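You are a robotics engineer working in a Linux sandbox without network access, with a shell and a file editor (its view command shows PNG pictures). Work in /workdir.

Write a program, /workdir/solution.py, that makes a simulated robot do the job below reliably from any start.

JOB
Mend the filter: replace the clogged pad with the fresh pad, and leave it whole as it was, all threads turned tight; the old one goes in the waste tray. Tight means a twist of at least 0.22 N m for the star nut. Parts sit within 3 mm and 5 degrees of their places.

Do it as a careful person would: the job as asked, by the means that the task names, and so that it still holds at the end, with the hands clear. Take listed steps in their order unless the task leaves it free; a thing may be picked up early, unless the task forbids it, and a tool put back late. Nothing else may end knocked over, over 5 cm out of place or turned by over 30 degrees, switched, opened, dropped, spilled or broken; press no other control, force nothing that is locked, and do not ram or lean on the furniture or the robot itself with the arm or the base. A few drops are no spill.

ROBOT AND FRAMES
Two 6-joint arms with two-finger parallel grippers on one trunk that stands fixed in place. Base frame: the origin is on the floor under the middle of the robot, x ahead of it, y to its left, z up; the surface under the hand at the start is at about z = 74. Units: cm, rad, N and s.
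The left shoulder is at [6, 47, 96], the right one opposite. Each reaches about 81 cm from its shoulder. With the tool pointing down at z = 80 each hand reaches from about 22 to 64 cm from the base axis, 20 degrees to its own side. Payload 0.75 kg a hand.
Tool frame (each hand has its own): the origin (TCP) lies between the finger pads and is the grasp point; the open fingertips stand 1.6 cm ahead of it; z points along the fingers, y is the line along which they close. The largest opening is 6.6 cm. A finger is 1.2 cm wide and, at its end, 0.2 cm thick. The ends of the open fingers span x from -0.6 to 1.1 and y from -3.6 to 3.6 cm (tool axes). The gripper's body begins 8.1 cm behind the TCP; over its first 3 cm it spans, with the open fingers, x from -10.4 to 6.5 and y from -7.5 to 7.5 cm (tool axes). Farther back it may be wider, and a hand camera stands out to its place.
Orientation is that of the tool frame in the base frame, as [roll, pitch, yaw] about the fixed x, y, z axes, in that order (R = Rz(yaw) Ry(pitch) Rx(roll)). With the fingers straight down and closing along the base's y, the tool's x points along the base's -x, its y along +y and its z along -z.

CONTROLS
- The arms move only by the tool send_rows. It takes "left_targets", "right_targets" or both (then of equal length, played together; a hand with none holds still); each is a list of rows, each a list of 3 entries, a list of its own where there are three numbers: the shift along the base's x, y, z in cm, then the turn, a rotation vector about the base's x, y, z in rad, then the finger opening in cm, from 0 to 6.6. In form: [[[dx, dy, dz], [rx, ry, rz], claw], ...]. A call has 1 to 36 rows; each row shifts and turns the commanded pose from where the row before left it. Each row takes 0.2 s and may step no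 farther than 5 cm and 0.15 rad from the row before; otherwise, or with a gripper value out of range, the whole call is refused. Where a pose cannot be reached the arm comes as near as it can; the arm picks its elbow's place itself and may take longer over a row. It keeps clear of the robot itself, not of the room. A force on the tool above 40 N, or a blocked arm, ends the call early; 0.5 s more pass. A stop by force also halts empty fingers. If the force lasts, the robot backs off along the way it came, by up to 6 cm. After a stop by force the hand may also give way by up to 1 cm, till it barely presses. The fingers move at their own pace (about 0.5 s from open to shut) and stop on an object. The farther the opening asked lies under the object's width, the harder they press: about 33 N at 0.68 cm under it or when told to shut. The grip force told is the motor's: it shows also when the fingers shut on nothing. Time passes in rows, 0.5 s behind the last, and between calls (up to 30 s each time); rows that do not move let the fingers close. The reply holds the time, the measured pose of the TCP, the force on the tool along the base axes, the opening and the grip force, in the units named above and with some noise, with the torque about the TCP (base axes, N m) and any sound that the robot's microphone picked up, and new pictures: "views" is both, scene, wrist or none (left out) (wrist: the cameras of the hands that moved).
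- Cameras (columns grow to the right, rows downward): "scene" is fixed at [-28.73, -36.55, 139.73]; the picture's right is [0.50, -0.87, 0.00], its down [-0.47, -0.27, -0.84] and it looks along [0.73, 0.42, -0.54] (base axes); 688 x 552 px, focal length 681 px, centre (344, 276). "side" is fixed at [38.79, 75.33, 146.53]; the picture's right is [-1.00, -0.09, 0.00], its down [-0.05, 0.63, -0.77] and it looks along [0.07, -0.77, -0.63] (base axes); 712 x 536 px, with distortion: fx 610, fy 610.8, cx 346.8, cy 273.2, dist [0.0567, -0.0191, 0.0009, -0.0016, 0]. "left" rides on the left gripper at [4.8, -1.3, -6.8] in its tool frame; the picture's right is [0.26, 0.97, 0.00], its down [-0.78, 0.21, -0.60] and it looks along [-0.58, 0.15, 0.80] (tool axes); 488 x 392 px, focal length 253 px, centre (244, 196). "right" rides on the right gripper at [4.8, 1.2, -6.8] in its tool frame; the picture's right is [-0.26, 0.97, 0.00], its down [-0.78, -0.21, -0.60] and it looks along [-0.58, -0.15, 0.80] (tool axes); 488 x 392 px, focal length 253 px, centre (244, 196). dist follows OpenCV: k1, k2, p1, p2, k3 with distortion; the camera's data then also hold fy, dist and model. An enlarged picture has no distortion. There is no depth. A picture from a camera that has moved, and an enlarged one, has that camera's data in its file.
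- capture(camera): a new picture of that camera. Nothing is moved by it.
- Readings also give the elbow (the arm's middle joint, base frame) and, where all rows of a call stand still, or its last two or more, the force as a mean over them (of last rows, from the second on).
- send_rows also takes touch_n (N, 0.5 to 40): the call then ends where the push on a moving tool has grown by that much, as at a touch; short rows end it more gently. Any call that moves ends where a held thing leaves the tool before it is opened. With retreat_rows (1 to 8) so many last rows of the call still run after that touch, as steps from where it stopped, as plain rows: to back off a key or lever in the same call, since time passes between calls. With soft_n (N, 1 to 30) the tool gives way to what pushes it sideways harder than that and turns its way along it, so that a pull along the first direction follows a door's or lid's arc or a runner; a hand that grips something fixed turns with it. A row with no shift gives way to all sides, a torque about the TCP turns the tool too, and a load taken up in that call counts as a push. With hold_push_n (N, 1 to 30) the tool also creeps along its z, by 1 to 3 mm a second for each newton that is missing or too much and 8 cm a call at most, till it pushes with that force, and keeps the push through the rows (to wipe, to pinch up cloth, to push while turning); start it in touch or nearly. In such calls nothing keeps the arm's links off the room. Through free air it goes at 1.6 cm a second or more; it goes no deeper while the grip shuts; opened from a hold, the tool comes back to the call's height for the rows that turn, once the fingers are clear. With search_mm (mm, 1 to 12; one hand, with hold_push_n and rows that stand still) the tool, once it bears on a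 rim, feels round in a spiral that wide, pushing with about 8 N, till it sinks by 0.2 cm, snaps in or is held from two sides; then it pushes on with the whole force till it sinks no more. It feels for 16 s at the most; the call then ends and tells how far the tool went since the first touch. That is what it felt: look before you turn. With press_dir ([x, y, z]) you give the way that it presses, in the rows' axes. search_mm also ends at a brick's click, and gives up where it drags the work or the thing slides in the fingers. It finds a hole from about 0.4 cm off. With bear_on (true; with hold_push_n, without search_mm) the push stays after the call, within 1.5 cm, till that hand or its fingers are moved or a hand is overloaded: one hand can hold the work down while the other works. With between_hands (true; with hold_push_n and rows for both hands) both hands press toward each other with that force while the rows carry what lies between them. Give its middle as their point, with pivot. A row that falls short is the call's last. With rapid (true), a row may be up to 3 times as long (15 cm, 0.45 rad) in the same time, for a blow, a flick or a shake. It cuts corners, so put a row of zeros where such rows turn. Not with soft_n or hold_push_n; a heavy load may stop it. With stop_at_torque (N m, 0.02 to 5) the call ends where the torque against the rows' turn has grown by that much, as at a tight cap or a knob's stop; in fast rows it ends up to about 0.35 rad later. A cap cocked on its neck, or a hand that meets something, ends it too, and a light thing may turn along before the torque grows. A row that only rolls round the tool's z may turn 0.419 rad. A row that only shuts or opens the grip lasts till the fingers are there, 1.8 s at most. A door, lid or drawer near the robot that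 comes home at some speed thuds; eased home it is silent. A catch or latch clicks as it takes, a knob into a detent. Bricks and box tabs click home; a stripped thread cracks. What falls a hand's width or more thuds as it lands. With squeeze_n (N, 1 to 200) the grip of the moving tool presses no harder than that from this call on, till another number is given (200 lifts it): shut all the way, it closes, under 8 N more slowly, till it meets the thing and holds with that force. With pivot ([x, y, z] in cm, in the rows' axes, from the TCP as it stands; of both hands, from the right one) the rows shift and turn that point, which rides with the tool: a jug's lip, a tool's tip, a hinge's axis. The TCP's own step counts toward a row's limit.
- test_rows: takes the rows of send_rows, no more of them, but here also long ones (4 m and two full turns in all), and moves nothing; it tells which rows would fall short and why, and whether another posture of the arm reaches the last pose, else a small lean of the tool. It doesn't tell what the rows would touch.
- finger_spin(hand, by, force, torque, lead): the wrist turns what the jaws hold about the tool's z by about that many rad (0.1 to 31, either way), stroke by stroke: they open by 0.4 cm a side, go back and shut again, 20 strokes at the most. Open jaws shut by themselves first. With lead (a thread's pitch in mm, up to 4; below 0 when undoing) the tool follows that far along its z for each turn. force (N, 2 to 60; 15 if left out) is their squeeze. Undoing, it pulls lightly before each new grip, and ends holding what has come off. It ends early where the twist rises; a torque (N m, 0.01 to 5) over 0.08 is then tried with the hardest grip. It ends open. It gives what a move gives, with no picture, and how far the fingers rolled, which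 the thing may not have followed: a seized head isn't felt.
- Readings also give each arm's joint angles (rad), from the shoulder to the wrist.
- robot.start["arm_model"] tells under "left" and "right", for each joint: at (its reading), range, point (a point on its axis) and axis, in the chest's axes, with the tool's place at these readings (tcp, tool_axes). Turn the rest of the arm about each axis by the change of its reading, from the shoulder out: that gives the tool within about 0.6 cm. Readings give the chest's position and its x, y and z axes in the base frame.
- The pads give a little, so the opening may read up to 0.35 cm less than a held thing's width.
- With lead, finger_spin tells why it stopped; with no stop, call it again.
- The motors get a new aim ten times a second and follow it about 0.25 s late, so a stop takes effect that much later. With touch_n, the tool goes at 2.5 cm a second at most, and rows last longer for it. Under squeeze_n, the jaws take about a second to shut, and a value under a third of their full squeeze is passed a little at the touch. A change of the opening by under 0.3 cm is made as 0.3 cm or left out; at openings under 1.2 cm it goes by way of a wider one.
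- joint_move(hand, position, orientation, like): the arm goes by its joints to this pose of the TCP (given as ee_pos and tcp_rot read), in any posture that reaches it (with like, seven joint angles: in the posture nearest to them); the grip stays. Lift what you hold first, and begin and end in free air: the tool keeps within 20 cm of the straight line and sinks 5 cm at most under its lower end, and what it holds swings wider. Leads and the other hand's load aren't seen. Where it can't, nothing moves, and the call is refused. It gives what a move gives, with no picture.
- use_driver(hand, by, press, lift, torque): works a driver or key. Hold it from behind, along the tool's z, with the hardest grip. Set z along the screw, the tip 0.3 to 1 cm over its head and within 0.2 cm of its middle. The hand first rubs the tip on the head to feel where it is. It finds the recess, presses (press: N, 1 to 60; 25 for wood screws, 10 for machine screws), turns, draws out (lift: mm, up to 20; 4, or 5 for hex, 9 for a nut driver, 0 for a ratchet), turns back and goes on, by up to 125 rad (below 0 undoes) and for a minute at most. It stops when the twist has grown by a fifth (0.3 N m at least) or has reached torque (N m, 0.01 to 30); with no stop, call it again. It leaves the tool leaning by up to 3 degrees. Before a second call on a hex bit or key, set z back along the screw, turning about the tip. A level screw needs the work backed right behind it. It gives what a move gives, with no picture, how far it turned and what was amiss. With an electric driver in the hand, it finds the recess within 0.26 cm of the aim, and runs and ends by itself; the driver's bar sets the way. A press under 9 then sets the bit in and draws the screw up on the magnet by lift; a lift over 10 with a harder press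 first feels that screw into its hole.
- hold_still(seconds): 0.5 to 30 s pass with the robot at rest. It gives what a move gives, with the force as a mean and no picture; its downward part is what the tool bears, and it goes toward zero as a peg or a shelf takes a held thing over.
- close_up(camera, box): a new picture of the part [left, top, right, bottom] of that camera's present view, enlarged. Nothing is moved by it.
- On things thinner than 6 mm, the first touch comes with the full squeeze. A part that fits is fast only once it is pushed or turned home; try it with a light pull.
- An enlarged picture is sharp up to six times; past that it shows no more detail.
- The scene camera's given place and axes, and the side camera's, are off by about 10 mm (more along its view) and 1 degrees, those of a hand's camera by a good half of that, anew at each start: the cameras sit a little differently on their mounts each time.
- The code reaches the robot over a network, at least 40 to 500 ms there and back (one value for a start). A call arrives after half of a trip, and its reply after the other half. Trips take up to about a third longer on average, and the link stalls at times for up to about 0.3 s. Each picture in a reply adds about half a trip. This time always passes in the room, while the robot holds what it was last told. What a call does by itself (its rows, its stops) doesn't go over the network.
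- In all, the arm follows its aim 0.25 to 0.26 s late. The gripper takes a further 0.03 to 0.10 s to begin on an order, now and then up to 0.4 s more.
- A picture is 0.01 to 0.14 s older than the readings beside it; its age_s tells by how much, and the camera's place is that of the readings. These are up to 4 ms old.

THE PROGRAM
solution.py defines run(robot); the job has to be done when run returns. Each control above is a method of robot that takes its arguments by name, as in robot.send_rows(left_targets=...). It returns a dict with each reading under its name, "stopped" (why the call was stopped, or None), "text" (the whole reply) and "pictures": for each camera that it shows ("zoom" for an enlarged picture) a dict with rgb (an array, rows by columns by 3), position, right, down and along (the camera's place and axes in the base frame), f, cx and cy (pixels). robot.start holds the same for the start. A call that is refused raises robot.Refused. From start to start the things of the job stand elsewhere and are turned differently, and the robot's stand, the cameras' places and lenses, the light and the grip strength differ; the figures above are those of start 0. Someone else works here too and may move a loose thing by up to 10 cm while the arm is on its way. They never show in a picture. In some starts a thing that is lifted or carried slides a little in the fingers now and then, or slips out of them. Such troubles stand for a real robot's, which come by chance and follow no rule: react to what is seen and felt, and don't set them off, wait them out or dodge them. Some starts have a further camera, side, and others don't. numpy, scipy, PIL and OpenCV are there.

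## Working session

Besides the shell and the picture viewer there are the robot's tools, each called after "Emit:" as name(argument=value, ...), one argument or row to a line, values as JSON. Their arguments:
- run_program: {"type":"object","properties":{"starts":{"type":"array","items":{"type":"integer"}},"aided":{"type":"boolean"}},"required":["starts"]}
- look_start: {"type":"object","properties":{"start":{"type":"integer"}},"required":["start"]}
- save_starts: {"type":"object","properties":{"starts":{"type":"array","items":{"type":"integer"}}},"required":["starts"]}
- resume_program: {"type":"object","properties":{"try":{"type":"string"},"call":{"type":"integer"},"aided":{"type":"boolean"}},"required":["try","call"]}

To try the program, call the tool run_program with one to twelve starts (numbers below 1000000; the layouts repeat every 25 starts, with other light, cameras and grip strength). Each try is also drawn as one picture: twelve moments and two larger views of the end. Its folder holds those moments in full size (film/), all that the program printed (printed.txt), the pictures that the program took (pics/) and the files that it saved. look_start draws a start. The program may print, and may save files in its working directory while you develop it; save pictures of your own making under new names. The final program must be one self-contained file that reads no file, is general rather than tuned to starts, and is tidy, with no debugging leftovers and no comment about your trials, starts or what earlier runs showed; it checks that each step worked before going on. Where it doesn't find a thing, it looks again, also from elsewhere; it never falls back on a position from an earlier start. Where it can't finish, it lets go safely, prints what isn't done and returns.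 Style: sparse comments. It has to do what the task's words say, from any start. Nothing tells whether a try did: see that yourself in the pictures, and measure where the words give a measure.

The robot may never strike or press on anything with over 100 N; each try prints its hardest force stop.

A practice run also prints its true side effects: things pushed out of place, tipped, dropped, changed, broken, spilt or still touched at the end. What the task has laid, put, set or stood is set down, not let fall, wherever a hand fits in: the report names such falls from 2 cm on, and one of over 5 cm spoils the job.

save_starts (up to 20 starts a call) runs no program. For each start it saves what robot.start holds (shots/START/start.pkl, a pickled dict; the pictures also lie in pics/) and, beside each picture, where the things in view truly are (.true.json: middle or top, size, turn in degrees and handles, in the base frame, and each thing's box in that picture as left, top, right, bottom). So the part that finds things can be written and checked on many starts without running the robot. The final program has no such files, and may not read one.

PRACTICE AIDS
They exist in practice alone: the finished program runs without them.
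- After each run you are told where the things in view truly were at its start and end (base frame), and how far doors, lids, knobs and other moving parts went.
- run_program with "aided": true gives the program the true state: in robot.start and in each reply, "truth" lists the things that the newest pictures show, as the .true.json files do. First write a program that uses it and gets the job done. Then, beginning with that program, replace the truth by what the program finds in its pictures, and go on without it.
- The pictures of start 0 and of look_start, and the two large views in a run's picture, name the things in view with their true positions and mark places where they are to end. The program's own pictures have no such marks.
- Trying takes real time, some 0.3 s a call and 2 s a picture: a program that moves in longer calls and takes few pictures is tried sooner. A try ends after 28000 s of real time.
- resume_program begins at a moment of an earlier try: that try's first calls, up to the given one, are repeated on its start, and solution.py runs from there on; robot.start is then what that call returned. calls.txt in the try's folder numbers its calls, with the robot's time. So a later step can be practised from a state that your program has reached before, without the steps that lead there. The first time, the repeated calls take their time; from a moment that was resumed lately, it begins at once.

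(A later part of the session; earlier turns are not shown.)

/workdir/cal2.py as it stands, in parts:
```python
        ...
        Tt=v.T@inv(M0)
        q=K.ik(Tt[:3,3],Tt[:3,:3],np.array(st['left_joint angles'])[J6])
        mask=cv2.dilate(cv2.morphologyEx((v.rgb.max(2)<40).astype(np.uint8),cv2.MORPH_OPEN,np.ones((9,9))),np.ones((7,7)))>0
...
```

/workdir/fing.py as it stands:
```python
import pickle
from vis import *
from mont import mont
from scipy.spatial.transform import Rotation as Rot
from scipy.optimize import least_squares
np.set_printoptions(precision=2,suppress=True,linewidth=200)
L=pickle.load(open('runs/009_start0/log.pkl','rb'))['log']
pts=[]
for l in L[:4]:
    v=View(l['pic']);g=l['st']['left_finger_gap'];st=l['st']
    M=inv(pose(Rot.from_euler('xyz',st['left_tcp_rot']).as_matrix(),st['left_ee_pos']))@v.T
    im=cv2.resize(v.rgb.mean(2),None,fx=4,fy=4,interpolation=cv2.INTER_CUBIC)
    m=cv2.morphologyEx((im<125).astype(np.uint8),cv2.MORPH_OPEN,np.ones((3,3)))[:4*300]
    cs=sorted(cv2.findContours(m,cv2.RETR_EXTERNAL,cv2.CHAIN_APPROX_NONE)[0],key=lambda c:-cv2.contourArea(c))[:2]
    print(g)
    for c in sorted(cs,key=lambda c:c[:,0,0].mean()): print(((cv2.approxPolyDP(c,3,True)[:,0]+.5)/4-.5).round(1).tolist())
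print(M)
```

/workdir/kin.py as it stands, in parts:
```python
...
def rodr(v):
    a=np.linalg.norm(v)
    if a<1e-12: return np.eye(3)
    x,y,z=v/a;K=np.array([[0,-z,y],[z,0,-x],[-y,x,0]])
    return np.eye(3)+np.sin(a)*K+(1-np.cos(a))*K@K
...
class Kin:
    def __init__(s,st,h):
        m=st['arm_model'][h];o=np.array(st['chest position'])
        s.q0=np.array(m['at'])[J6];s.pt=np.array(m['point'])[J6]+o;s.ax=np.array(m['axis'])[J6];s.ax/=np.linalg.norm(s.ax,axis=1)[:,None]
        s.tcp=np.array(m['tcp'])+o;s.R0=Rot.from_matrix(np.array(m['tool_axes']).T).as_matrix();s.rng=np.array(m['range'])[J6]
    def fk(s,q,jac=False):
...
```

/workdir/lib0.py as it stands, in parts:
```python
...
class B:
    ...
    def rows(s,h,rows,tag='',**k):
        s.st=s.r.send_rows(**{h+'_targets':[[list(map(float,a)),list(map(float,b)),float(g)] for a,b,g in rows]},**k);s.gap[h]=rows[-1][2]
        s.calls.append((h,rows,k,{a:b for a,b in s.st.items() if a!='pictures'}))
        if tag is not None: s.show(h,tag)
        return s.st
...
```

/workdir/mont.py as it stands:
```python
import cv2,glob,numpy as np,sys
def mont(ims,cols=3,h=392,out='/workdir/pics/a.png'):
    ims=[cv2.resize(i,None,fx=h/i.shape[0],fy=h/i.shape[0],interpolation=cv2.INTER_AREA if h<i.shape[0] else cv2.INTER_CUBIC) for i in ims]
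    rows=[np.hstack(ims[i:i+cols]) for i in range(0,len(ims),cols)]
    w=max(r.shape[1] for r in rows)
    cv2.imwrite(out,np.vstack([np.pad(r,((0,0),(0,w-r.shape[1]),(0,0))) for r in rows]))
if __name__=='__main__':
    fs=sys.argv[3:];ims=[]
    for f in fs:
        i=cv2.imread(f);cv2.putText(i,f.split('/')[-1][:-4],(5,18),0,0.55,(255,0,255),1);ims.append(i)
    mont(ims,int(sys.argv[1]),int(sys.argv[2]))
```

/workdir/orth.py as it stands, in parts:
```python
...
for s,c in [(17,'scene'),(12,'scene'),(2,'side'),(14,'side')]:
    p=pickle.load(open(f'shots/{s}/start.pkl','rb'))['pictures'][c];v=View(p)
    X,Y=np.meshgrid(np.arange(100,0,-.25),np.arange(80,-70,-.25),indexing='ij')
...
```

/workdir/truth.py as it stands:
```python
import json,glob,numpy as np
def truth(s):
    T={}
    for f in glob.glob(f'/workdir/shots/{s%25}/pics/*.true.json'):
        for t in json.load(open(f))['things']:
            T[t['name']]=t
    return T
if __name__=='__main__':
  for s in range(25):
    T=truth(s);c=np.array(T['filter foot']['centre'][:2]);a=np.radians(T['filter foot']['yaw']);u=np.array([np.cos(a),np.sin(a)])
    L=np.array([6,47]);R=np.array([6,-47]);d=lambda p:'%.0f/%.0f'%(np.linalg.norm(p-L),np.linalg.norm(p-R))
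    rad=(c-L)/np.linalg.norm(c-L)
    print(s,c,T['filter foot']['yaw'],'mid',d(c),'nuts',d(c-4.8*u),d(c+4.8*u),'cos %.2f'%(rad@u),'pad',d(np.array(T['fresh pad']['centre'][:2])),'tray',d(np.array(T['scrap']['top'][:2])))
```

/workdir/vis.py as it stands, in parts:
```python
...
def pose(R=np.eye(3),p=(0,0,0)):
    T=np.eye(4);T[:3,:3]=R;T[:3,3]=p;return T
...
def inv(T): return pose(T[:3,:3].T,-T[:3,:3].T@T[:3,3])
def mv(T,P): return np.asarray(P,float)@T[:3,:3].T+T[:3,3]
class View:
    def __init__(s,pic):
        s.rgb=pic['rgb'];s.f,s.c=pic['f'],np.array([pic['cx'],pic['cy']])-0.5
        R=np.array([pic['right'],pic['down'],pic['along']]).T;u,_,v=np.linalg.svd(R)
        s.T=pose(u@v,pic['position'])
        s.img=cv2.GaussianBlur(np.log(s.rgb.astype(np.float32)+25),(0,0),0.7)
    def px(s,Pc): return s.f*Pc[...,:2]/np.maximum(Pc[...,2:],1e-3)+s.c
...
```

```bash
cd /workdir; cat >> fing.py <<'E'
print('----')
M=M@pose(rodr(np.radians([0.41,-0.19,-0.17])));M[:3,3]=[5.14,-0.89,-7.31]
G=[6.59,5,3.31,1.5]
def tri(name,sg,uv):
    r=least_squares(lambda p:np.concatenate([v.px(mv(inv(M),p+[0,sg*g/2,0]))-u for g,u in zip(G,uv)]),np.zeros(3));print(name,r.x,r.fun.std())
tri('L+',-1,[(150.6,133.1),(173.1,139.1),(195.9,144.1),(219.6,149.9)])
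tri('L-',-1,[(150.1,157.1),(171,162),(192.6,166.6),(214.6,173.9)])
tri('R+',1,[(319.1,174.4),(301.1,169.1),(280.1,165.4),(258.1,160.1)])
tri('R-',1,[(309.9,192.4),(291.9,189.9),(272.9,183.9),(251.9,179.1)])
def onplane(uv,ax,val):
    d=M[:3,:3]@np.r_[(np.array(uv)-v.c)/v.f,1];return M[:3,3]+d*(val-M[ax,3])/d[ax]
for g,a,b in zip(G,[71.9,105.6,139.1,173.1],[328.1,306.1,281.9,254.6]): print(g,onplane((a,299.4),1,-g/2),onplane((b,299.4),1,g/2))
ims=[]
for l in (L[0],L[2]):
    v=View(l['pic']);g=l['st']['left_finger_gap'];im=cv2.resize((255*(v.rgb[...,::-1]/255)**.6).astype(np.uint8),None,fx=1.6,fy=1.6)
    for sg in(-1,1):
        H=np.array([[x*w,sg*(g/2+y),z] for w,z,t in[(.6,1.6,.2),(2.1,-3.0,2.5),(2.4,-4.5,3.0)] for x in(-1,1) for y in(0,t)])
        u=(v.px(mv(inv(M),H))*1.6).astype(np.int32)
        cv2.polylines(im,[cv2.convexHull(u)],True,(0,255,255))
        for p in u:cv2.circle(im,tuple(p),2,(0,0,255),-1)
    ims.append(im)
mont(ims,2,560)
E
python3 fing.py | sed -n '/----/,$p'
```

```text
----
L+ [0.8  0.05 1.39] 0.20385604392652368
L- [-0.22  0.07  1.4 ] 0.6526730121015568
R+ [0.8  0.06 1.34] 0.39823721556565966
R- [-0.15  0.08  1.37] 0.4974873707495843
6.59 [-0.94 -3.29 -4.11] [-0.91  3.29 -3.07]
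5 [-0.54 -2.5  -4.22] [-0.79  2.5  -3.27]
3.31 [ 0.5  -1.65 -4.7 ] [-0.55  1.65 -3.54]
1.5 [ 9.04 -0.75 -9.59] [-0.08  0.75 -3.97]
```

View /workdir/pics/a.png

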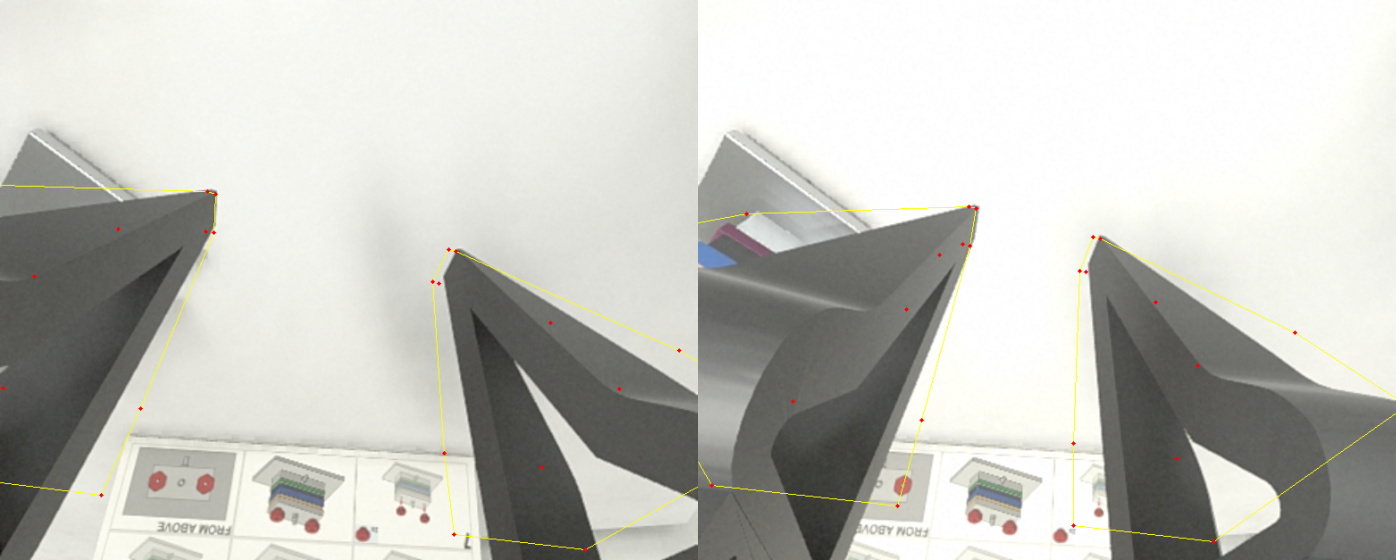

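```bash
cd /workdir
cat > p1_geo.py <<'E'
"""Replace the clogged pad of a plate filter.

The hand cameras find every part by fitting its edges; each arm calibrates itself on what it sees.
Lengths are in cm, poses are 4x4 matrices, and a part's origin is the middle of its underside.
"""
from dataclasses import dataclass, field

import cv2
import numpy as np
from scipy.optimize import least_squares
from scipy.spatial.transform import Rotation

TABLE = 74.0
OPEN = 6.6
TIP = 1.6
UP = np.array([0.0, 0.0, 1.0])
DEG = np.pi / 180


class Trouble(Exception):
    """A step that could not be done."""


# ---------------------------------------------------------------- geometry

def turn(v):
    return cv2.Rodrigues(np.array(v, float))[0]


def turn_vector(R):
    return Rotation.from_matrix(R).as_rotvec()


def pose(R=np.eye(3), p=(0, 0, 0)):
    T = np.eye(4)
    T[:3, :3], T[:3, 3] = R, p
    return T


def shift(x=0.0, y=0.0, z=0.0):
    return pose(p=(x, y, z))


def spin(x=0.0, y=0.0, z=0.0):
    return pose(turn((x, y, z)))


def upright(x, y, yaw, z=TABLE):
    return shift(x, y, z) @ spin(z=yaw)


def inv(T):
    return pose(T[:3, :3].T, -T[:3, :3].T @ T[:3, 3])


def apply(T, points):
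    return np.asarray(points, float) @ T[:3, :3].T + T[:3, 3]


def nudge(T, step):
    """T turned by step[:3] and shifted by step[3:], in its own axes."""
    return T @ pose(turn(step[:3]), step[3:])


def step_between(A, B):
    D = inv(A) @ B
    return np.r_[turn_vector(D[:3, :3]), D[:3, 3]]


def yaw_of(T):
    return np.arctan2(T[1, 0], T[0, 0])


def wrap(angle, period=2 * np.pi):
    return (angle + period / 2) % period - period / 2


def heading(yaw):
    return np.array([np.cos(yaw), np.sin(yaw)])


def norm(v):
    return np.linalg.norm(v, axis=-1)


DOWN = spin(x=np.pi)

E
cat > p2_vis.py <<'E'

# ---------------------------------------------------------------- shapes

def box(length, width, low, high, x=0.0, y=0.0):
    return np.array([[x - length / 2, y - width / 2, low], [x + length / 2, y + width / 2, high]])


def corners(b):
    return np.array([[x, y, z] for x in b[:, 0] for y in b[:, 1] for z in b[:, 2]])


def line(a, b, step=0.5):
    a, b = np.array(a, float), np.array(b, float)
    n = max(int(norm(b - a) / step), 1)
    return np.c_[a + np.outer((np.arange(n) + 0.5) / n, b - a), np.tile((b - a) / norm(b - a), (n, 1))]


def loop(points, step=0.5):
    return np.vstack([line(a, b, step) for a, b in zip(points, np.roll(points, -1, 0))])


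def rectangle(length, width, z):
    return loop(np.array([[1, 1, 1], [-1, 1, 1], [-1, -1, 1], [1, -1, 1]]) * [length / 2, width / 2, z])


def box_edges(b):
    c = corners(b)
    return np.vstack([line(c[i], c[i + k]) for k in (1, 2, 4) for i in range(8) if not i & k])


def ring(x, z, radius, n=16):
    c, s = heading(np.arange(n) * 2 * np.pi / n)
    return np.c_[x + radius * c, radius * s, z + 0 * c, -s, c, 0 * c]


@dataclass
class Shape:
    """Edge points with their directions, boxes that hide them, and upright posts (x, radius, low, high)."""
    edges: list
    solids: list
    posts: list = field(default_factory=list)

    def seen_from(self, eye):
        edges = list(self.edges)
        for x, radius, low, high in self.posts:
            side = np.array([-eye[1], eye[0] - x])
            for dx, dy in np.outer((1, -1), side) * radius / max(norm(side), 1e-6):
                edges.append(line((x + dx, dy, low), (x + dx, dy, high), 0.4))
        edges = np.vstack(edges)
        points = edges[:, :3]
        rays = eye - points + 1e-9
        free = np.ones(len(points), bool)
        for b in self.solids:
            t0, t1 = (b[0] + 0.02 - points) / rays, (b[1] - 0.02 - points) / rays
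            enter, leave = np.minimum(t0, t1).max(1), np.maximum(t0, t1).min(1)
            free &= ~((enter < leave) & (leave > 0) & (enter < 1))
        return points[free], edges[free, 3:]


# ---------------------------------------------------------------- pictures

class View:
    """A picture, the pose of its camera and a mask of the pixels that show the room."""

    def __init__(self, picture, camera=None):
        self.rgb = picture['rgb']
        self.f, self.centre = picture['f'], np.array([picture['cx'], picture['cy']]) - 0.5
        axes = np.array([picture['right'], picture['down'], picture['along']]).T
        self.camera = pose(Rotation.from_matrix(axes).as_matrix(), picture['position']) if camera is None else camera
        self.log = cv2.GaussianBlur(np.log(self.rgb.astype(np.float32) + 20), (0, 0), 0.7)
        self.clear = np.zeros(self.rgb.shape[:2], np.uint8)
        self.clear[2:-2, 2:-2] = 1

    def pixels(self, points):
        p = apply(inv(self.camera), points)
        return self.f * p[..., :2] / np.maximum(p[..., 2:], 0.3) + self.centre

    def on_plane(self, pixel, z):
        ray = self.camera[:3, :3] @ np.r_[(pixel - self.centre) / self.f, 1]
        return self.camera[:3, 3] + ray * (z - self.camera[2, 3]) / min(ray[2], -1e-3)

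    def cover(self, points, margin=3):
        hull = cv2.convexHull(np.clip(self.pixels(points), -2e4, 2e4).astype(np.int32))
        cv2.fillConvexPoly(self.clear, hull, 0)
        cv2.polylines(self.clear, [hull], True, 0, 2 * margin)

    def sample(self, image, pixels):
        flat = pixels.astype(np.float32).reshape(len(pixels), -1, 2)
        return cv2.remap(image, flat, None, cv2.INTER_LINEAR).reshape(*pixels.shape[:-1], -1)

    def shows(self, pixels):
        return self.sample(self.clear, pixels)[..., 0] > 0


@dataclass
class Fit:
    pose: np.ndarray
    quality: float = 0.0
    seen: int = 0
    information: np.ndarray = None


def edge_peaks(view, shape, T, spread):
    """Edges in the picture across each visible model edge, and how a step of T moves the model edge."""
    points, along = shape.seen_from(apply(inv(T), view.camera[:3, 3]))
    pixels = view.pixels(apply(T, points))
    keep = view.shows(pixels)
    if keep.sum() < 12:
        return None
    points, along, pixels = points[keep], along[keep], pixels[keep]
    tangent = view.pixels(apply(T, points + 0.01 * along)) - pixels
    tangent /= norm(tangent)[:, None] + 1e-12
    normal = tangent[:, ::-1] * (1, -1)
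    J = np.stack([((view.pixels(apply(nudge(T, s), points)) - pixels) * normal).sum(1) / 1e-4
                  for s in np.eye(6) * 1e-4], 1)
    reach = int(np.clip(3 * norm(J * spread).max(), 4, 70))
    offsets = np.arange(-reach - 0.5, reach + 0.6, 0.5)
    across = pixels[:, None] + offsets[None, :, None] * normal[:, None]
    profile = np.mean([view.sample(view.log, across + k * tangent[:, None]) for k in (-2, 0, 2)], 0)
    slope = norm(profile[:, 2:] - profile[:, :-2]) * view.shows(across[:, 1:-1])
    before, here, after = slope[:, :-2], slope[:, 1:-1], slope[:, 2:]
    strength = (here > before) * (here >= after) * (before * after > 0) * here ** 2 / (here ** 2 + 0.06 ** 2)
    place = offsets[2:-2] + 0.25 * (before - after) / np.minimum(before - 2 * here + after, -1e-6)
    best = np.argsort(-strength, 1)[:, :8]
    return J, np.take_along_axis(place, best, 1), np.take_along_axis(strength, best, 1)


def settle_edges(peaks, steps, widths, home, spread):
    """Pulls each trial step onto the nearest edges; returns the best, its support and its information."""
    J, place, strength = peaks
    prior = np.diag(1 / spread ** 2)
    for width in widths:
        miss = place[None] - (steps @ J.T)[..., None]
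        pull = strength / (1 + (miss / width) ** 2) ** 2
        nearest = pull.argmax(2)[..., None]
        miss, pull = (np.take_along_axis(a, nearest, 2)[..., 0] for a in (miss, pull))
        weighted = J.T * pull[:, None] * (0.5 / width ** 2)
        information = weighted @ J
        gradient = weighted @ miss[..., None] + ((home - steps) @ prior)[..., None]
        steps = steps + np.linalg.solve(information + prior, gradient)[..., 0]
    best = np.argmax(0.25 * pull.sum(1) - 0.5 * (((steps - home) / spread) ** 2).sum(1))
    return steps[best], pull[best].mean(), information[best]


def fit(view, shape, guess, spread, trials=120):
    """The pose near guess whose edges match the picture; spread is (degrees x3, cm x3) in the part's axes."""
    spread = np.array(spread, float) * [DEG, DEG, DEG, 1, 1, 1]
    rng = np.random.default_rng(0)
    T = guess
    for scale, count, widths in ((1, trials, (8, 6, 4, 3, 2, 2, 1.5)), (0.3, trials // 3, (3, 2, 2, 1.5, 1.5)),
                                 (0, 1, (1.5, 1.2, 1.2, 1.2))):
        peaks = edge_peaks(view, shape, T, spread * scale)
        if peaks is None:
            return Fit(guess)
        steps = rng.normal(size=(count, 6)) * spread * scale
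        steps[0] = 0
        step, quality, information = settle_edges(peaks, steps, widths, step_between(T, guess), spread)
        T = nudge(T, step)
    return Fit(T, quality, len(peaks[0]), information)


def red_blobs(view):
    """Outlines of the red patches, largest first."""
    r, g, b = cv2.split(cv2.GaussianBlur(view.rgb.astype(np.float32), (0, 0), 0.8) + 2)
    red = (r > 1.9 * g) & (r > 1.9 * b) & (r > 45) & (g < 1.5 * b + 8) & (b < 1.45 * g + 6)
    outlines, _ = cv2.findContours(red.astype(np.uint8), cv2.RETR_EXTERNAL, cv2.CHAIN_APPROX_NONE)
    return sorted((cv2.convexHull(c) for c in outlines if cv2.contourArea(c) > 12), key=cv2.contourArea)[::-1]


def middle(outline):
    m = cv2.moments(outline)
    return np.array([m['m10'], m['m01']]) / m['m00']

E
cat > p3_arm.py <<'E'

# ---------------------------------------------------------------- arms

JOINTS = [0, 1, 3, 4, 5, 6]
FRICTION = np.array([4.5, 12.0, 8.0, 2.5, 2.0, 5.0]) / 1000
REACH = 60.2
FINGER_X = 0.3
FINGER = ((0.5, 1.65, 0.0, 0.25), (1.9, -3.0, 0.15, 2.4), (2.3, -4.5, 0.2, 3.0), (2.3, -6.0, 0.2, 3.0))
FINGER_CORNER = (0.8, 0.0, 1.5)


class Arm:
    """One arm. Poses are true ones: the joint readings corrected by the calibrated offsets."""

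    def __init__(self, robot, hand):
        self.robot, self.hand = robot, hand
        model, chest = robot.start['arm_model'][hand], np.array(robot.start['chest position'])
        self.home, self.limits = np.array(model['at'])[JOINTS], np.array(model['range'])[JOINTS]
        self.points = np.array(model['point'])[JOINTS] + chest
        self.axes = np.array(model['axis'])[JOINTS]
        self.axes /= norm(self.axes)[:, None]
        self.rest = pose(Rotation.from_matrix(np.array(model['tool_axes']).T).as_matrix(), model['tcp'] + chest)
        self.shoulder = self.points[1]
        self.wrist = apply(inv(self.rest), self.points[4])
        self.offsets, self.mount_error = np.zeros(6), np.zeros(6)
        self.sightings, self.finger_marks = [], []
        self.slack, self.bias = np.zeros(6), np.zeros(6)
        self.claw, self.load = OPEN, None
        self.take(robot.start)
        self.command = self.read
        self.mount = inv(self.read) @ View(robot.start['pictures'][hand]).camera

    def forward(self, q, jacobian=False):
        T, axes, points = np.eye(4), [], []
        for axis, point, angle in zip(self.axes, self.points, q - self.home):
            axes.append(T[:3, :3] @ axis)
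            points.append(apply(T, point))
            R = turn(axis * angle)
            T = T @ pose(R, point - R @ point)
        T = T @ self.rest
        if not jacobian:
            return T
        return T, np.hstack([np.cross(axes, T[:3, 3] - points), axes]).T

    def inverse(self, goal, q):
        for _ in range(60):
            T, J = self.forward(q, True)
            miss = np.r_[goal[:3, 3] - T[:3, 3], turn_vector(goal[:3, :3] @ T[:3, :3].T)]
            if np.abs(miss).max() < 1e-4:
                break
            dq = np.linalg.solve(J.T @ J + 1e-4 * np.eye(6), J.T @ miss)
            q = q + dq * min(1, 0.3 / np.abs(dq).max())
            q[2] = max(q[2], 0.24)
        return q

    def take(self, reply):
        self.reply = reply
        self.read = pose(Rotation.from_euler('xyz', reply[self.hand + '_tcp_rot']).as_matrix(),
                         reply[self.hand + '_ee_pos'])
        self.q = self.inverse(self.read, np.array(reply[self.hand + '_joint angles'])[JOINTS])
        self.gap = reply[self.hand + '_finger_gap']

    @property
    def tool(self):
        return self.forward(self.q + self.offsets)

    def stretch(self, T):
        return norm(apply(T, self.wrist) - self.shoulder)

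    def leaned(self, T, axis=None, reach=REACH):
        """T leaned about its TCP, round axis if given, by as little as brings it within reach."""
        outward = np.cross(T[:3, 3] - self.shoulder, UP)
        axis = outward / norm(outward) if axis is None else axis * np.sign(axis @ outward)
        for angle in np.arange(0, 45, 0.5) * DEG:
            leaning = pose(turn(axis * angle) @ T[:3, :3], T[:3, 3])
            if self.stretch(leaning) <= reach:
                break
        return leaning

    def roll_for(self, T):
        """The wrist's angle at T."""
        outward = T[:2, 3] - self.shoulder[:2]
        now = self.tool
        base = now[:2, 3] - self.shoulder[:2]
        change = yaw_of(T) - yaw_of(now) - np.arctan2(outward[1], outward[0]) + np.arctan2(base[1], base[0])
        return wrap(self.q[5] + self.offsets[5] + change * np.sign(self.axes[5, 2]))

    # -- motion

    def send(self, rows, **options):
        """Plays (command pose, claw) rows; returns whether they all ran."""
        for first in range(0, len(rows), 36):
            targets = []
            for T, claw in rows[first:first + 36]:
                rotation = turn_vector(T[:3, :3] @ self.command[:3, :3].T)
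                targets.append([(T[:3, 3] - self.command[:3, 3]).tolist(), rotation.tolist(), float(claw)])
                self.command, self.claw = T, claw
            self.take(self.robot.send_rows(**{self.hand + '_targets': targets}, **options))
            if self.reply['stopped'] or 'out of reach' in self.reply['text']:
                self.command, self.slack = self.read, np.zeros(6)
                return False
        return True

    def rows_to(self, goals, speed, claw):
        """Rows along straight lines through goals, with each joint's friction added in its direction of travel."""
        rows, q, T, last = [], self.q + self.offsets, self.tool, self.command
        for goal in goals:
            change = goal[:3, 3] - T[:3, 3]
            tilt = np.cross(T[:3, 2], goal[:3, 2])
            tilt *= np.arcsin(min(norm(tilt), 1)) / max(norm(tilt), 1e-9)
            roll = turn_vector((turn(tilt) @ T[:3, :3]).T @ goal[:3, :3])[2]
            wanted = (self.roll_for(goal) - q[5]) * -np.sign(self.axes[5] @ -self.rest[:3, 2])
            roll = wanted + wrap(roll - wanted)
            n = int(max(norm(change) / speed, (abs(roll) + norm(tilt)) / 0.12)) + 1
            for t in np.arange(1, n + 1) / n:
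                between = pose(turn(tilt * t) @ T[:3, :3] @ turn(UP * roll * t), T[:3, 3] + change * t)
                before, q = q, self.inverse(self.leaned(between, reach=REACH + 0.25), q)
                self.slack = np.clip(self.slack + (q - before) / 0.001, -1, 1)
                aim = self.forward(q - self.offsets + self.bias + FRICTION * self.slack)
                jump = step_between(last, aim)
                parts = int(max(norm(jump[:3]) / 0.145, norm(jump[3:]) / 4.8)) + 1
                rows += [(nudge(last, jump * k / parts), claw) for k in range(1, parts + 1)]
                last = aim
            T = goal
        return rows, q

    def move(self, *goals, speed=3.0, claw=None, **options):
        rows, self.aim = self.rows_to(goals, speed, self.claw if claw is None else claw)
        return self.send(rows, **options)

    def miss(self, goal):
        return goal[:3, 3] - self.tool[:3, 3], norm(step_between(self.tool, goal)[:3])

    def settle(self, goal, sideways=0.1, height=0.15, tries=6):
        """Corrects a pose in free air until the readings agree with it."""
        for _ in range(tries):
            error, angle = self.miss(goal)
            if norm(error[:2]) < sideways and abs(error[2]) < height and angle < 0.8 * DEG:
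                return True
            lag = self.inverse(goal, self.q + self.offsets) - self.q - self.offsets
            self.bias = np.clip(self.bias + 0.7 * np.clip(lag, -0.02, 0.02), -0.05, 0.05)
            if not self.move(goal):
                break
        return False

    def fingers(self, claw):
        return self.send([(self.command, claw)] * 2)

    # -- camera

    def camera_at(self, q, offsets, mount_error):
        return self.forward(q + offsets) @ nudge(self.mount, mount_error)

    def look(self, window=None):
        if window is None:
            picture = self.robot.capture(camera=self.hand)['pictures'][self.hand]
        else:
            picture = self.robot.close_up(camera=self.hand, box=window)['pictures']['zoom']
        view = View(picture)
        view.q = self.inverse(view.camera @ inv(self.mount), self.q)
        self.place_view(view)
        return view

    def place_view(self, view):
        view.camera = self.camera_at(view.q, self.offsets, self.mount_error)
        view.tool = self.forward(view.q + self.offsets)
        view.clear[2:-2, 2:-2] = 1
        for side in (-1, 1):
            for pair in zip(FINGER, FINGER[1:]):
                view.cover(apply(view.tool, [(FINGER_X + k * half, side * (self.gap / 2 + y), z)
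                                             for half, z, *ys in pair for y in ys for k in (-1, 1)]))

    def mark_fingers(self):
        """Notes where the open fingertips' corners appear."""
        view = self.look([114, 60, 374, 268])
        grey = view.log.mean(2)
        for side in (-1, 1):
            corner = np.array(FINGER_CORNER) + (0, side * self.gap / 2, 0)
            expected = view.pixels(apply(view.tool, corner))
            low = np.maximum(expected - 70, 0).astype(int)
            patch = grey[low[1]:low[1] + 140, low[0]:low[0] + 140]
            dark, bright = np.percentile(patch, (4, 70))
            count, labels, stats, _ = cv2.connectedComponentsWithStats((patch < (dark + bright) / 2).astype(np.uint8))
            if bright - dark < 0.6 or count < 2:
                continue
            pixels = np.argwhere(labels == 1 + stats[1:, 4].argmax())[:, ::-1] + low
            outward = view.pixels(apply(view.tool, corner + (0.6, -side * 0.3, 0.6))) - expected
            found = pixels[np.argsort(pixels @ outward)[-3:]].mean(0)
            if norm(found - expected) < 60:
                self.finger_marks.append((corner, (found - view.centre) / view.f))

    def calibrate(self, landmarks):
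        """Solves joint offsets, camera mount and the upright landmarks' poses from all sightings."""
        names = sorted({name for name, *_ in self.sightings})
        start = np.r_[self.offsets, self.mount_error, 0.0, np.zeros(3 * len(names))]
        spread = np.r_[np.array([1, 1, 1.2, 2, 1.5, 5, 0.5, 0.5, 0.5]) * DEG, 0.4, 0.4, 0.4, 0.15]

        def landmark(x, name):
            dx, dy, dyaw = x[13 + 3 * names.index(name):][:3]
            T = landmarks[name]
            return upright(T[0, 3] + dx, T[1, 3] + dy, yaw_of(T) + dyaw, TABLE + x[12])

        def residuals(x):
            out = [x[:13] / spread / 2]
            for name, q, seen, root in self.sightings:
                out.append(root @ step_between(self.camera_at(q, x[:6], x[6:12]) @ seen, landmark(x, name)) / 2)
            for corner, ray in self.finger_marks:
                p = apply(inv(nudge(self.mount, x[6:12])), corner)
                out.append((p[:2] / p[2] - ray) / 0.006)
            return np.concatenate(out)

        for loss in ('soft_l1', 'cauchy'):
            start = least_squares(residuals, start, loss=loss, x_scale='jac', max_nfev=12).x
        self.offsets, self.mount_error = start[:6], start[6:12]
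        landmarks.update({name: landmark(start, name) for name in names})

    def note(self, name, view, found):
        floor = np.diag(np.array([0.15 * DEG] * 3 + [0.04] * 3) ** 2)
        covariance = np.linalg.inv(found.information + np.eye(6) * 1e-2) + floor
        root = np.linalg.cholesky(np.linalg.inv(covariance)).T
        self.sightings.append((name, view.q, inv(view.camera) @ found.pose, root))

E
cat > dev.py <<'E'
import pickle,numpy as np,cv2,time
np.set_printoptions(precision=2,suppress=True,linewidth=200)
class Proxy:
    def __init__(s,r): s.r=r;s.start=r.start;s.Refused=r.Refused;s.log=[]
    def __getattr__(s,n):
        def f(**k):
            rep=getattr(s.r,n)(**k);s.log.append((n,k,rep));return rep
        return f
    def dump(s): pickle.dump((s.start,s.log),open('log.pkl','wb'))
    def truth(s,*names):
        t=s.capture(camera='scene').get('truth',[])
        return [(x['name'][:6],x.get('centre'),x['yaw'],x.get('tilt')) for x in t if x['name'].startswith(names)]
def draw(v,shape,T,k=2,img=None,col=(0,255,255)):
    from main import apply,inv
    if img is None:
        img=cv2.resize(v.rgb[...,::-1],None,fx=k,fy=k,interpolation=cv2.INTER_CUBIC)
        m=cv2.resize(v.clear,None,fx=k,fy=k,interpolation=cv2.INTER_NEAREST)==0;img[m,0]=img[m,0]//2+60
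    P,_=shape.seen_from(apply(inv(T),v.camera[:3,3]))
    for u in v.pixels(apply(T,P)):
        if np.abs(u).max()<5000: cv2.circle(img,tuple(((u+.5)*k-.5).round().astype(int)),1,col,-1)
    return img
E
cat > build.sh <<'E'
cd /workdir; cat p[0-9]_*.py > main.py
E
sh build.sh
cat > exp.py <<'E'
from main import *
from dev import *
from truth import truth
BX=[box(20,12,0,1.0),box(12.4,5.8,3.5,4.4),box(12.4,5,4.4,5.8),box(12.4,5.8,5.8,7.2),box(12.4,5,7.2,8.1),box(12.4,5.8,8.1,9.5)]
SH=Shape([box_edges(b) for b in BX]+[ring(x,11.7,.44) for x in(-4.8,4.8)],BX+[box(3.2,3.2,10,11.69,x) for x in(-4.8,4.8)])
def show(a,tag):
    st=a.reply;h=a.hand
    ex=[l for l in st['text'].split('\n') if not l.startswith(('left_','right_','time','chest','left joints','right joints'))]
    print(tag,'t',st['time'],a.tool[:3,3],'roll %.2f'%a.q[5],'F',st[h+'_contact_force'],'Tz',st[h+'_ft_torque'][2],'gap',a.gap,st[h+'_grasp_force'],*ex)
def sync(a):
    a.take(a.robot.joint_move(hand=a.hand,position=a.read[:3,3].tolist(),orientation=Rotation.from_matrix(a.read[:3,:3]).as_euler('xyz').tolist()))
def calib(robot):
    a=Arm(robot,'left');r=Arm(robot,'right')
    r.move(shift(-3,-15,0)@r.tool)
    sync(a)
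    t={x['name']:x for x in robot.start['truth']}['filter foot'];F=upright(*t['centre'][:2],t['yaw']*DEG);F0=F
    LM={'f':F}
    for i,(dy,x,z) in enumerate([(90,6,28),(-90,6,28),(120,4,21),(60,4,21),(180,5,22)]):
        T=a.leaned(LM['f']@spin(z=dy*DEG)@shift(x,0,z)@DOWN,reach=59)
        a.move(T);v=a.look()
        if i==0:a.mark_fingers()
        f=fit(v,SH,LM['f'],(2,2,5,1,1,.7) if i==0 else (1,1,1,.6,.6,.4),trials=300)
        a.note('f',v,f);a.calibrate(LM);print('q %.2f'%f.quality,f.seen,a.offsets/DEG,a.mount_error[:3]/DEG,nudge(a.mount,a.mount_error)[:3,3],step_between(F0,LM['f'])*[57,57,57,1,1,1],len(a.finger_marks))
    return a,r,LM['f']
E
cat > solution.py <<'E'
import sys; sys.path.insert(0,'/workdir')
from exp import *
def run(robot):
    robot=Proxy(robot)
    try:
        a,r,F=calib(robot)
        rng=np.random.default_rng(0)
        for k in range(6):
            G=F@spin(z=np.pi+rng.normal()*.5)@shift(*rng.normal(size=2)*3,15)@DOWN
            a.move(shift(z=3)@G,G);n=len(robot.log);e0=a.miss(G)[0]
            ok=a.settle(G);e1=a.miss(G)[0];n=len(robot.log)-n
            G=shift(z=-.7)@G;a.move(G,speed=.35);print(e0,ok,n,e1,a.miss(G)[0],'bias',a.bias*1e3)
    finally: robot.dump()
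E
```

```text
(no output)
```

Emit:
run_program(
  starts=[0,12],
  aided=true,
)

```text
start 0: the program ran to its end; ended at 62 s after 39 calls; force stops 0; side effects: none; picture: runs/010_start0/film.png
truly, at the start (base frame, cm): filter foot middle [39.9, 10.0, 79.7], turned -62.0 degrees; fresh pad middle [39.6, -30.1, 74.4], turned -148.0 degrees; collector plate middle [39.9, 10.0, 79.1], turned -62.0 degrees; feed plate middle [39.9, 10.0, 80.5], turned -62.0 degrees; coarse pad middle [39.9, 10.0, 81.6], turned -62.0 degrees; head plate middle [39.9, 10.0, 83.9], turned -62.0 degrees; star nut middle [37.7, 14.3, 84.6], turned -62.0 degrees; star nut middle [42.2, 5.8, 84.6], turned -62.0 degrees; clogged pad middle [39.9, 10.0, 77.9], turned -62.0 degrees; scrap top [57.0, -25.0, 74.4], turned -90.0 degrees; waste tray middle [57.0, -25.0, 75.4], turned -90.0 degrees
truly, at the end (base frame, cm): filter foot middle [39.9, 10.0, 79.7], turned -62.0 degrees; fresh pad middle [39.6, -30.1, 74.4], turned -148.0 degrees; collector plate middle [39.9, 10.0, 79.1], turned -62.0 degrees; feed plate middle [39.9, 10.0, 80.5], turned -62.0 degrees; coarse pad middle [39.9, 10.0, 81.6], turned -62.0 degrees; head plate middle [39.9, 10.0, 83.9], turned -62.0 degrees; star nut middle [37.7, 14.3, 84.6], turned -62.0 degrees; star nut middle [42.2, 5.8, 84.6], turned -62.0 degrees; clogged pad middle [39.9, 10.0, 77.9], turned -62.0 degrees; scrap top [57.0, -25.0, 74.4], turned -90.0 degrees; waste tray middle [57.0, -25.0, 75.4], turned -90.0 degrees; filter leaflet middle [78.0, 16.7, 87.3], turned -109.0 degrees
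q 0.70 375 [ 0.   -0.19 -0.01 -0.03  0.55 -0.  ] [ 0.04  0.03 -0.03] [ 5.13 -1.01 -7.09] [ 0.    0.   -0.51 -0.32  0.09 -0.01] 2
q 0.71 372 [ 0.   -0.06 -0.41  0.6   0.45  0.26] [ 0.51 -0.34 -0.12] [ 5.08 -0.92 -7.13] [ 0.    0.   -0.54 -0.03 -0.11 -0.02] 2
q 0.77 323 [-0.   -0.1  -0.26  0.58  0.33  0.25] [ 0.47 -0.36 -0.13] [ 5.09 -0.92 -7.12] [ 0.    0.   -0.48 -0.04 -0.08 -0.02] 2
q 0.73 345 [-0.   -0.19 -0.19  0.53  0.3   0.16] [ 0.48 -0.29 -0.11] [ 5.08 -0.93 -7.12] [ 0.    0.   -0.58 -0.06 -0.03  0.01] 2
q 0.64 340 [-0.   -0.11 -0.27  0.49  0.34  0.04] [ 0.48 -0.23 -0.09] [ 5.08 -0.94 -7.12] [ 0.    0.   -0.68 -0.05 -0.   -0.03] 2
[ 0.27 -0.44  1.51] True 2 [ 0.06 -0.06  0.12] [ 0.06 -0.01 -0.04] bias [  0.74 -19.47 -17.85   1.85   8.62  -3.3 ]
[-0.07 -0.09 -0.02] True 5 [ 0.02  0.03 -0.15] [-0.05  0.05 -0.22] bias [  3.51 -23.61 -15.73   1.7    8.66   4.44]
[ 0.19  0.12 -0.28] True 1 [0.05 0.04 0.01] [-0.06  0.02 -0.  ] bias [  1.35 -19.58 -15.59  -1.2    5.38   0.3 ]
[-0.13 -0.02  0.04] True 3 [-0.01  0.06  0.06] [0.04 0.1  0.23] bias [  4.42 -23.69  -9.19  -2.01   2.4    1.76]
[ 0.08 -0.    0.25] True 3 [ 0.07 -0.05  0.06] [-0.15  0.16 -0.62] bias [  2.6  -28.79 -10.86  -0.53   5.4    3.14]
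[-0.01 -0.08 -0.12] True 0 [-0.01 -0.08 -0.12] [ 0.06 -0.16 -0.07] bias [  2.6  -28.79 -10.86  -0.53   5.4    3.14]

start 12: the program ran to its end; ended at 60 s after 32 calls; force stops 0; side effects: none; picture: runs/010_start12/film.png
truly, at the start (base frame, cm): filter foot middle [43.5, 19.2, 79.7], turned -53.0 degrees; fresh pad middle [49.0, -0.3, 74.4], turned -16.0 degrees; collector plate middle [43.5, 19.2, 79.1], turned -53.0 degrees; feed plate middle [43.5, 19.2, 80.5], turned -53.0 degrees; coarse pad middle [43.5, 19.2, 81.6], turned -53.0 degrees; head plate middle [43.5, 19.2, 83.9], turned -53.0 degrees; star nut middle [40.7, 23.0, 84.6], turned -53.0 degrees; star nut middle [46.4, 15.3, 84.6], turned -53.0 degrees; clogged pad middle [43.5, 19.2, 77.9], turned -53.0 degrees; scrap top [43.4, -16.8, 74.4], turned 140.0 degrees; waste tray middle [43.4, -16.8, 75.4], turned 140.0 degrees
truly, at the end (base frame, cm): filter foot middle [43.5, 19.2, 79.7], turned -53.0 degrees; fresh pad middle [49.0, -0.3, 74.4], turned -16.0 degrees; collector plate middle [43.5, 19.2, 79.1], turned -53.0 degrees; feed plate middle [43.5, 19.2, 80.5], turned -53.0 degrees; coarse pad middle [43.5, 19.2, 81.6], turned -53.0 degrees; head plate middle [43.5, 19.2, 83.9], turned -53.0 degrees; star nut middle [40.7, 23.0, 84.6], turned -53.0 degrees; star nut middle [46.4, 15.3, 84.6], turned -53.0 degrees; clogged pad middle [43.5, 19.2, 77.9], turned -53.0 degrees; scrap top [43.4, -16.8, 74.4], turned 140.0 degrees; filter leaflet middle [73.9, 27.2, 87.3], turned -92.0 degrees; waste tray middle [43.4, -16.8, 75.4], turned 140.0 degrees
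q 0.66 349 [ 0.    0.07 -0.06 -2.6  -0.5   0.55] [0.03 0.02 0.23] [ 4.44 -1.07 -6.88] [ 0.    0.    2.59 -0.06  1.12  0.01] 2
q 0.70 337 [ 0.    0.04 -0.16 -2.3  -0.22 -1.4 ] [0.23 0.16 0.31] [ 4.4  -1.09 -6.89] [ 0.    0.    0.52 -0.28  0.89 -0.  ] 2
q 0.78 321 [ 0.    0.02 -0.05 -2.34 -0.35 -1.56] [0.21 0.2  0.33] [ 4.4  -1.1  -6.88] [ 0.    0.    0.36 -0.26  0.92  0.  ] 2
q 0.71 316 [-0.    0.07 -0.12 -2.35 -0.4  -1.63] [0.2  0.22 0.34] [ 4.4  -1.1  -6.88] [ 0.    0.    0.26 -0.2   0.95  0.01] 2
q 0.64 326 [ 0.    0.28 -0.47 -2.42 -0.32 -1.52] [0.16 0.24 0.34] [ 4.4  -1.1  -6.87] [ 0.    0.    0.41 -0.08  1.03  0.02] 2
[ 0.46 -0.45  1.02] True 2 [-0.01 -0.09  0.06] [-0.05 -0.04  0.19] bias [  2.37 -13.15 -11.6   -0.28  -4.58  -0.01]
[0.06 0.04 0.21] True 2 [-0.01  0.08 -0.01] [-0.04  0.11 -0.15] bias [  0.94 -17.36 -15.26   2.33   1.27   2.53]
[-0.04  0.11 -0.24] True 3 [-0.03 -0.08  0.06] [-0.12 -0.14  0.01] bias [ -2.88 -17.8  -10.54   0.55  -2.83   0.22]
[-0.03 -0.08  0.06] True 0 [-0.03 -0.08  0.06] [-0.05 -0.08  0.14] bias [ -2.88 -17.8  -10.54   0.55  -2.83   0.22]
[-0.03 -0.04  0.08] True 0 [-0.03 -0.04  0.08] [-0.01 -0.06  0.11] bias [ -2.88 -17.8  -10.54   0.55  -2.83   0.22]
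[-0.06  0.03  0.12] True 0 [-0.06  0.03  0.12] [-0.04 -0.11  0.18] bias [ -2.88 -17.8  -10.54   0.55  -2.83   0.22]
```

```bash
cd /workdir; cat >> exp.py <<'E'
def roll(a,ang,step=0.4,**k):
    n=int(abs(ang)/step)+1;C=a.command
    return a.send([(C@spin(z=ang*i/n),a.claw) for i in range(1,n+1)],**k)
E
cat > solution.py <<'E'
import sys; sys.path.insert(0,'/workdir')
from exp import *
def run(robot):
    robot=Proxy(robot)
    try:
        a,r,F=calib(robot)
        G=F@shift(-4.8,0,11.7)@DOWN
        G=min((G@spin(z=k*np.pi/3+np.pi/6*0) for k in range(6)),key=lambda T:abs(a.roll_for(T)+2.5))
        print(a.roll_for(G))
        a.move(shift(z=6)@G,shift(z=2.5)@G,claw=4.6);a.settle(shift(z=2.5)@G);a.look();a.look([124,40,364,232])
        a.move(G,speed=1);a.settle(G);show(a,'at')
        robot.close_up(camera='scene',box=[150,300,400,500]);a.look()
        for k in range(16):
            a.fingers(0);show(a,'shut')
            if k==0:
                a.look()
                for i in range(5): roll(a,-.05);show(a,' ');print(robot.truth('star')[0])
                roll(a,-(5*np.pi/3-.25))
            else: roll(a,-5*np.pi/3)
            show(a,'rolled');z=a.tool[2,3];C=a.command
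            a.send([(shift(z=1.)@C,0),(shift(z=2.)@C,0)]);show(a,'pull');print(robot.truth('star','filter f'))
            if a.tool[2,3]>z+.5:break
            a.send([(C,0)]);a.fingers(4.6);roll(a,5*np.pi/3)
        a.move(shift(z=3)@a.tool);a.look();a.look([124,40,364,232]);robot.close_up(camera='scene',box=[150,300,400,500]);print(robot.truth('star','filter f'))
    finally: robot.dump()
E
sed -i 's/;print(.q %.2f.%f.quality.*$//' exp.py; sed -i 's/self.slack, self.bias = np.zeros(6), np.zeros(6)/self.slack, self.bias = np.zeros(6), SAG.copy()/; s/^REACH = 60.2/SAG = np.array([0.0, -17.0, -12.0, 0.0, 2.0, 0.0]) \/ 1000\nREACH = 60.2/' p3_arm.py; sh build.sh
```

```text
(no output)
```

Emit:
run_program(
  starts=[8],
  aided=true,
)

```text
start 8: the program ran to its end; ended at 142 s after 95 calls; force stops 0; side effects: none; picture: runs/011_start8/film.png
truly, at the start (base frame, cm): filter foot middle [52.5, 13.9, 79.7], turned -141.0 degrees; fresh pad middle [38.6, -11.0, 74.4], turned 81.0 degrees; collector plate middle [52.5, 13.9, 79.1], turned -141.0 degrees; feed plate middle [52.5, 13.9, 80.5], turned -141.0 degrees; coarse pad middle [52.5, 13.9, 81.6], turned -141.0 degrees; head plate middle [52.5, 13.9, 83.9], turned -141.0 degrees; star nut middle [56.2, 16.9, 84.6], turned -141.0 degrees; star nut middle [48.8, 10.8, 84.6], turned -141.0 degrees; clogged pad middle [52.5, 13.9, 77.9], turned -141.0 degrees; scrap top [58.0, -13.9, 74.4], turned -116.0 degrees; waste tray middle [58.0, -13.9, 75.4], turned -116.0 degrees
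truly, at the end (base frame, cm): filter foot middle [53.9, 14.6, 79.7], turned -144.0 degrees; fresh pad middle [38.6, -11.0, 74.4], turned 81.0 degrees; collector plate middle [53.9, 14.6, 79.1], turned -144.0 degrees; feed plate middle [53.9, 14.6, 80.5], turned -144.0 degrees; coarse pad middle [53.9, 14.6, 81.6], turned -144.0 degrees; head plate middle [53.9, 14.6, 83.9], turned -144.0 degrees; star nut middle [57.7, 17.4, 85.0], turned -39.0 degrees; star nut middle [50.0, 11.8, 84.6], turned -144.0 degrees; clogged pad middle [53.9, 14.6, 77.9], turned -144.0 degrees; scrap top [58.0, -13.9, 74.4], turned -116.0 degrees; filter leaflet middle [80.1, 7.6, 87.3], turned -88.0 degrees; waste tray middle [58.0, -13.9, 75.4], turned -116.0 degrees
, [48.8, 11.0, 84.6], -139.0, 0)]
shut t 78.7 [56.14 17.11 85.58] roll -2.96 F [3.4, -3.2, 2.0] Tz 0.08 gap 3.37 27.4
rolled t 82.1 [55.8  16.68 85.61] roll 2.26 F [-11.1, 5.9, 0.8] Tz -0.14 gap 3.35 27.5
pull t 83.1 [55.7  16.88 85.66] roll 2.26 F [-15.7, 8.2, -14.3] Tz -0.04 gap 3.35 26.9
[('filter', [52.4, 14.3, 79.7], -139.0, 0), ('star n', [56.0, 17.4, 84.9], 5.0, 0), ('star n', [48.8, 11.1, 84.6], -139.0, 0)]
shut t 89.8 [56.14 17.27 85.18] roll -2.96 F [11.2, -6.6, 1.6] Tz 0.12 gap 3.25 27.2
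rolled t 93.2 [56.01 16.81 85.2 ] roll 2.26 F [-3.8, 2.1, 0.2] Tz -0.17 gap 3.22 26.8
pull t 94.2 [55.73 17.15 85.25] roll 2.27 F [-17.6, 10.7, -15.7] Tz -0.03 gap 3.23 27.0
[('filter', [52.5, 14.4, 79.8], -138.0, 0), ('star n', [56.1, 17.6, 84.9], 175.0, 0), ('star n', [48.9, 11.2, 84.6], -138.0, 0)]
shut t 100.9 [56.18 17.45 85.36] roll -2.95 F [-3.8, 3.5, -0.2] Tz 0.12 gap 3.35 27.0
rolled t 104.5 [56.13 16.85 85.36] roll 2.26 F [6.7, -3.8, 0.1] Tz -0.17 gap 3.28 26.8
pull t 105.5 [55.81 17.26 85.4 ] roll 2.27 F [-16.0, 10.0, -18.3] Tz -0.09 gap 3.28 27.0
[('filter', [52.6, 14.7, 79.7], -138.0, 0), ('star n', [56.2, 17.9, 85.0], -50.0, 0), ('star n', [49.0, 11.4, 84.6], -138.0, 0)]
shut t 112.5 [56.45 17.65 85.38] roll -2.96 F [11.7, -4.7, 5.0] Tz -0.03 gap 3.33 27.2
rolled t 115.9 [56.38 17.05 85.37] roll 2.26 F [2.8, -0.2, -0.1] Tz -0.18 gap 3.23 26.8
pull t 116.8 [55.96 17.46 85.4 ] roll 2.26 F [-16.7, 10.5, -15.1] Tz -0.11 gap 3.25 26.8
[('filter', [52.8, 14.9, 79.7], -138.0, 0), ('star n', [56.3, 18.1, 85.0], 58.0, 0), ('star n', [49.2, 11.7, 84.6], -138.0, 0)]
shut t 124.1 [56.52 17.9  85.3 ] roll -2.96 F [9.3, -2.7, 2.4] Tz 0.06 gap 3.26 26.6
rolled t 127.5 [56.5  17.15 85.3 ] roll 2.26 F [12.8, -6.5, -0.2] Tz -0.15 gap 3.21 25.4
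pull t 128.5 [55.97 17.82 85.35] roll 2.27 F [-16.0, 11.5, -17.4] Tz -0.08 gap 3.21 25.4
[('filter', [52.8, 15.3, 79.7], -136.0, 0), ('star n', [56.3, 18.6, 85.1], -170.0, 0), ('star n', [49.3, 11.9, 84.6], -136.0, 0)]
shut t 135.2 [57.78 20.09 85.94] roll -2.96 F [-8.3, 13.1, 0.7] Tz 0.11 gap 0.0 19.6
rolled t 138.7 [57.78 20.45 85.94] roll 2.26 F [-6.8, 12.6, 3.1] Tz -0.15 gap 0.0 18.9
pull t 139.9 [57.46 20.17 87.02] roll 2.27 F [-16.5, 15.0, -5.2] Tz -0.09 gap 0.0 19.4
[('filter', [53.9, 14.6, 79.7], -144.0, 0), ('star n', [57.7, 17.4, 85.0], -39.0, 0), ('star n', [50.0, 11.8, 84.6], -144.0, 0)]
[('filter', [53.9, 14.6, 79.7], -144.0, 0), ('star n', [57.7, 17.4, 85.0], -39.0, 0), ('star n', [50.0, 11.8, 84.6], -144.0, 0)]
```

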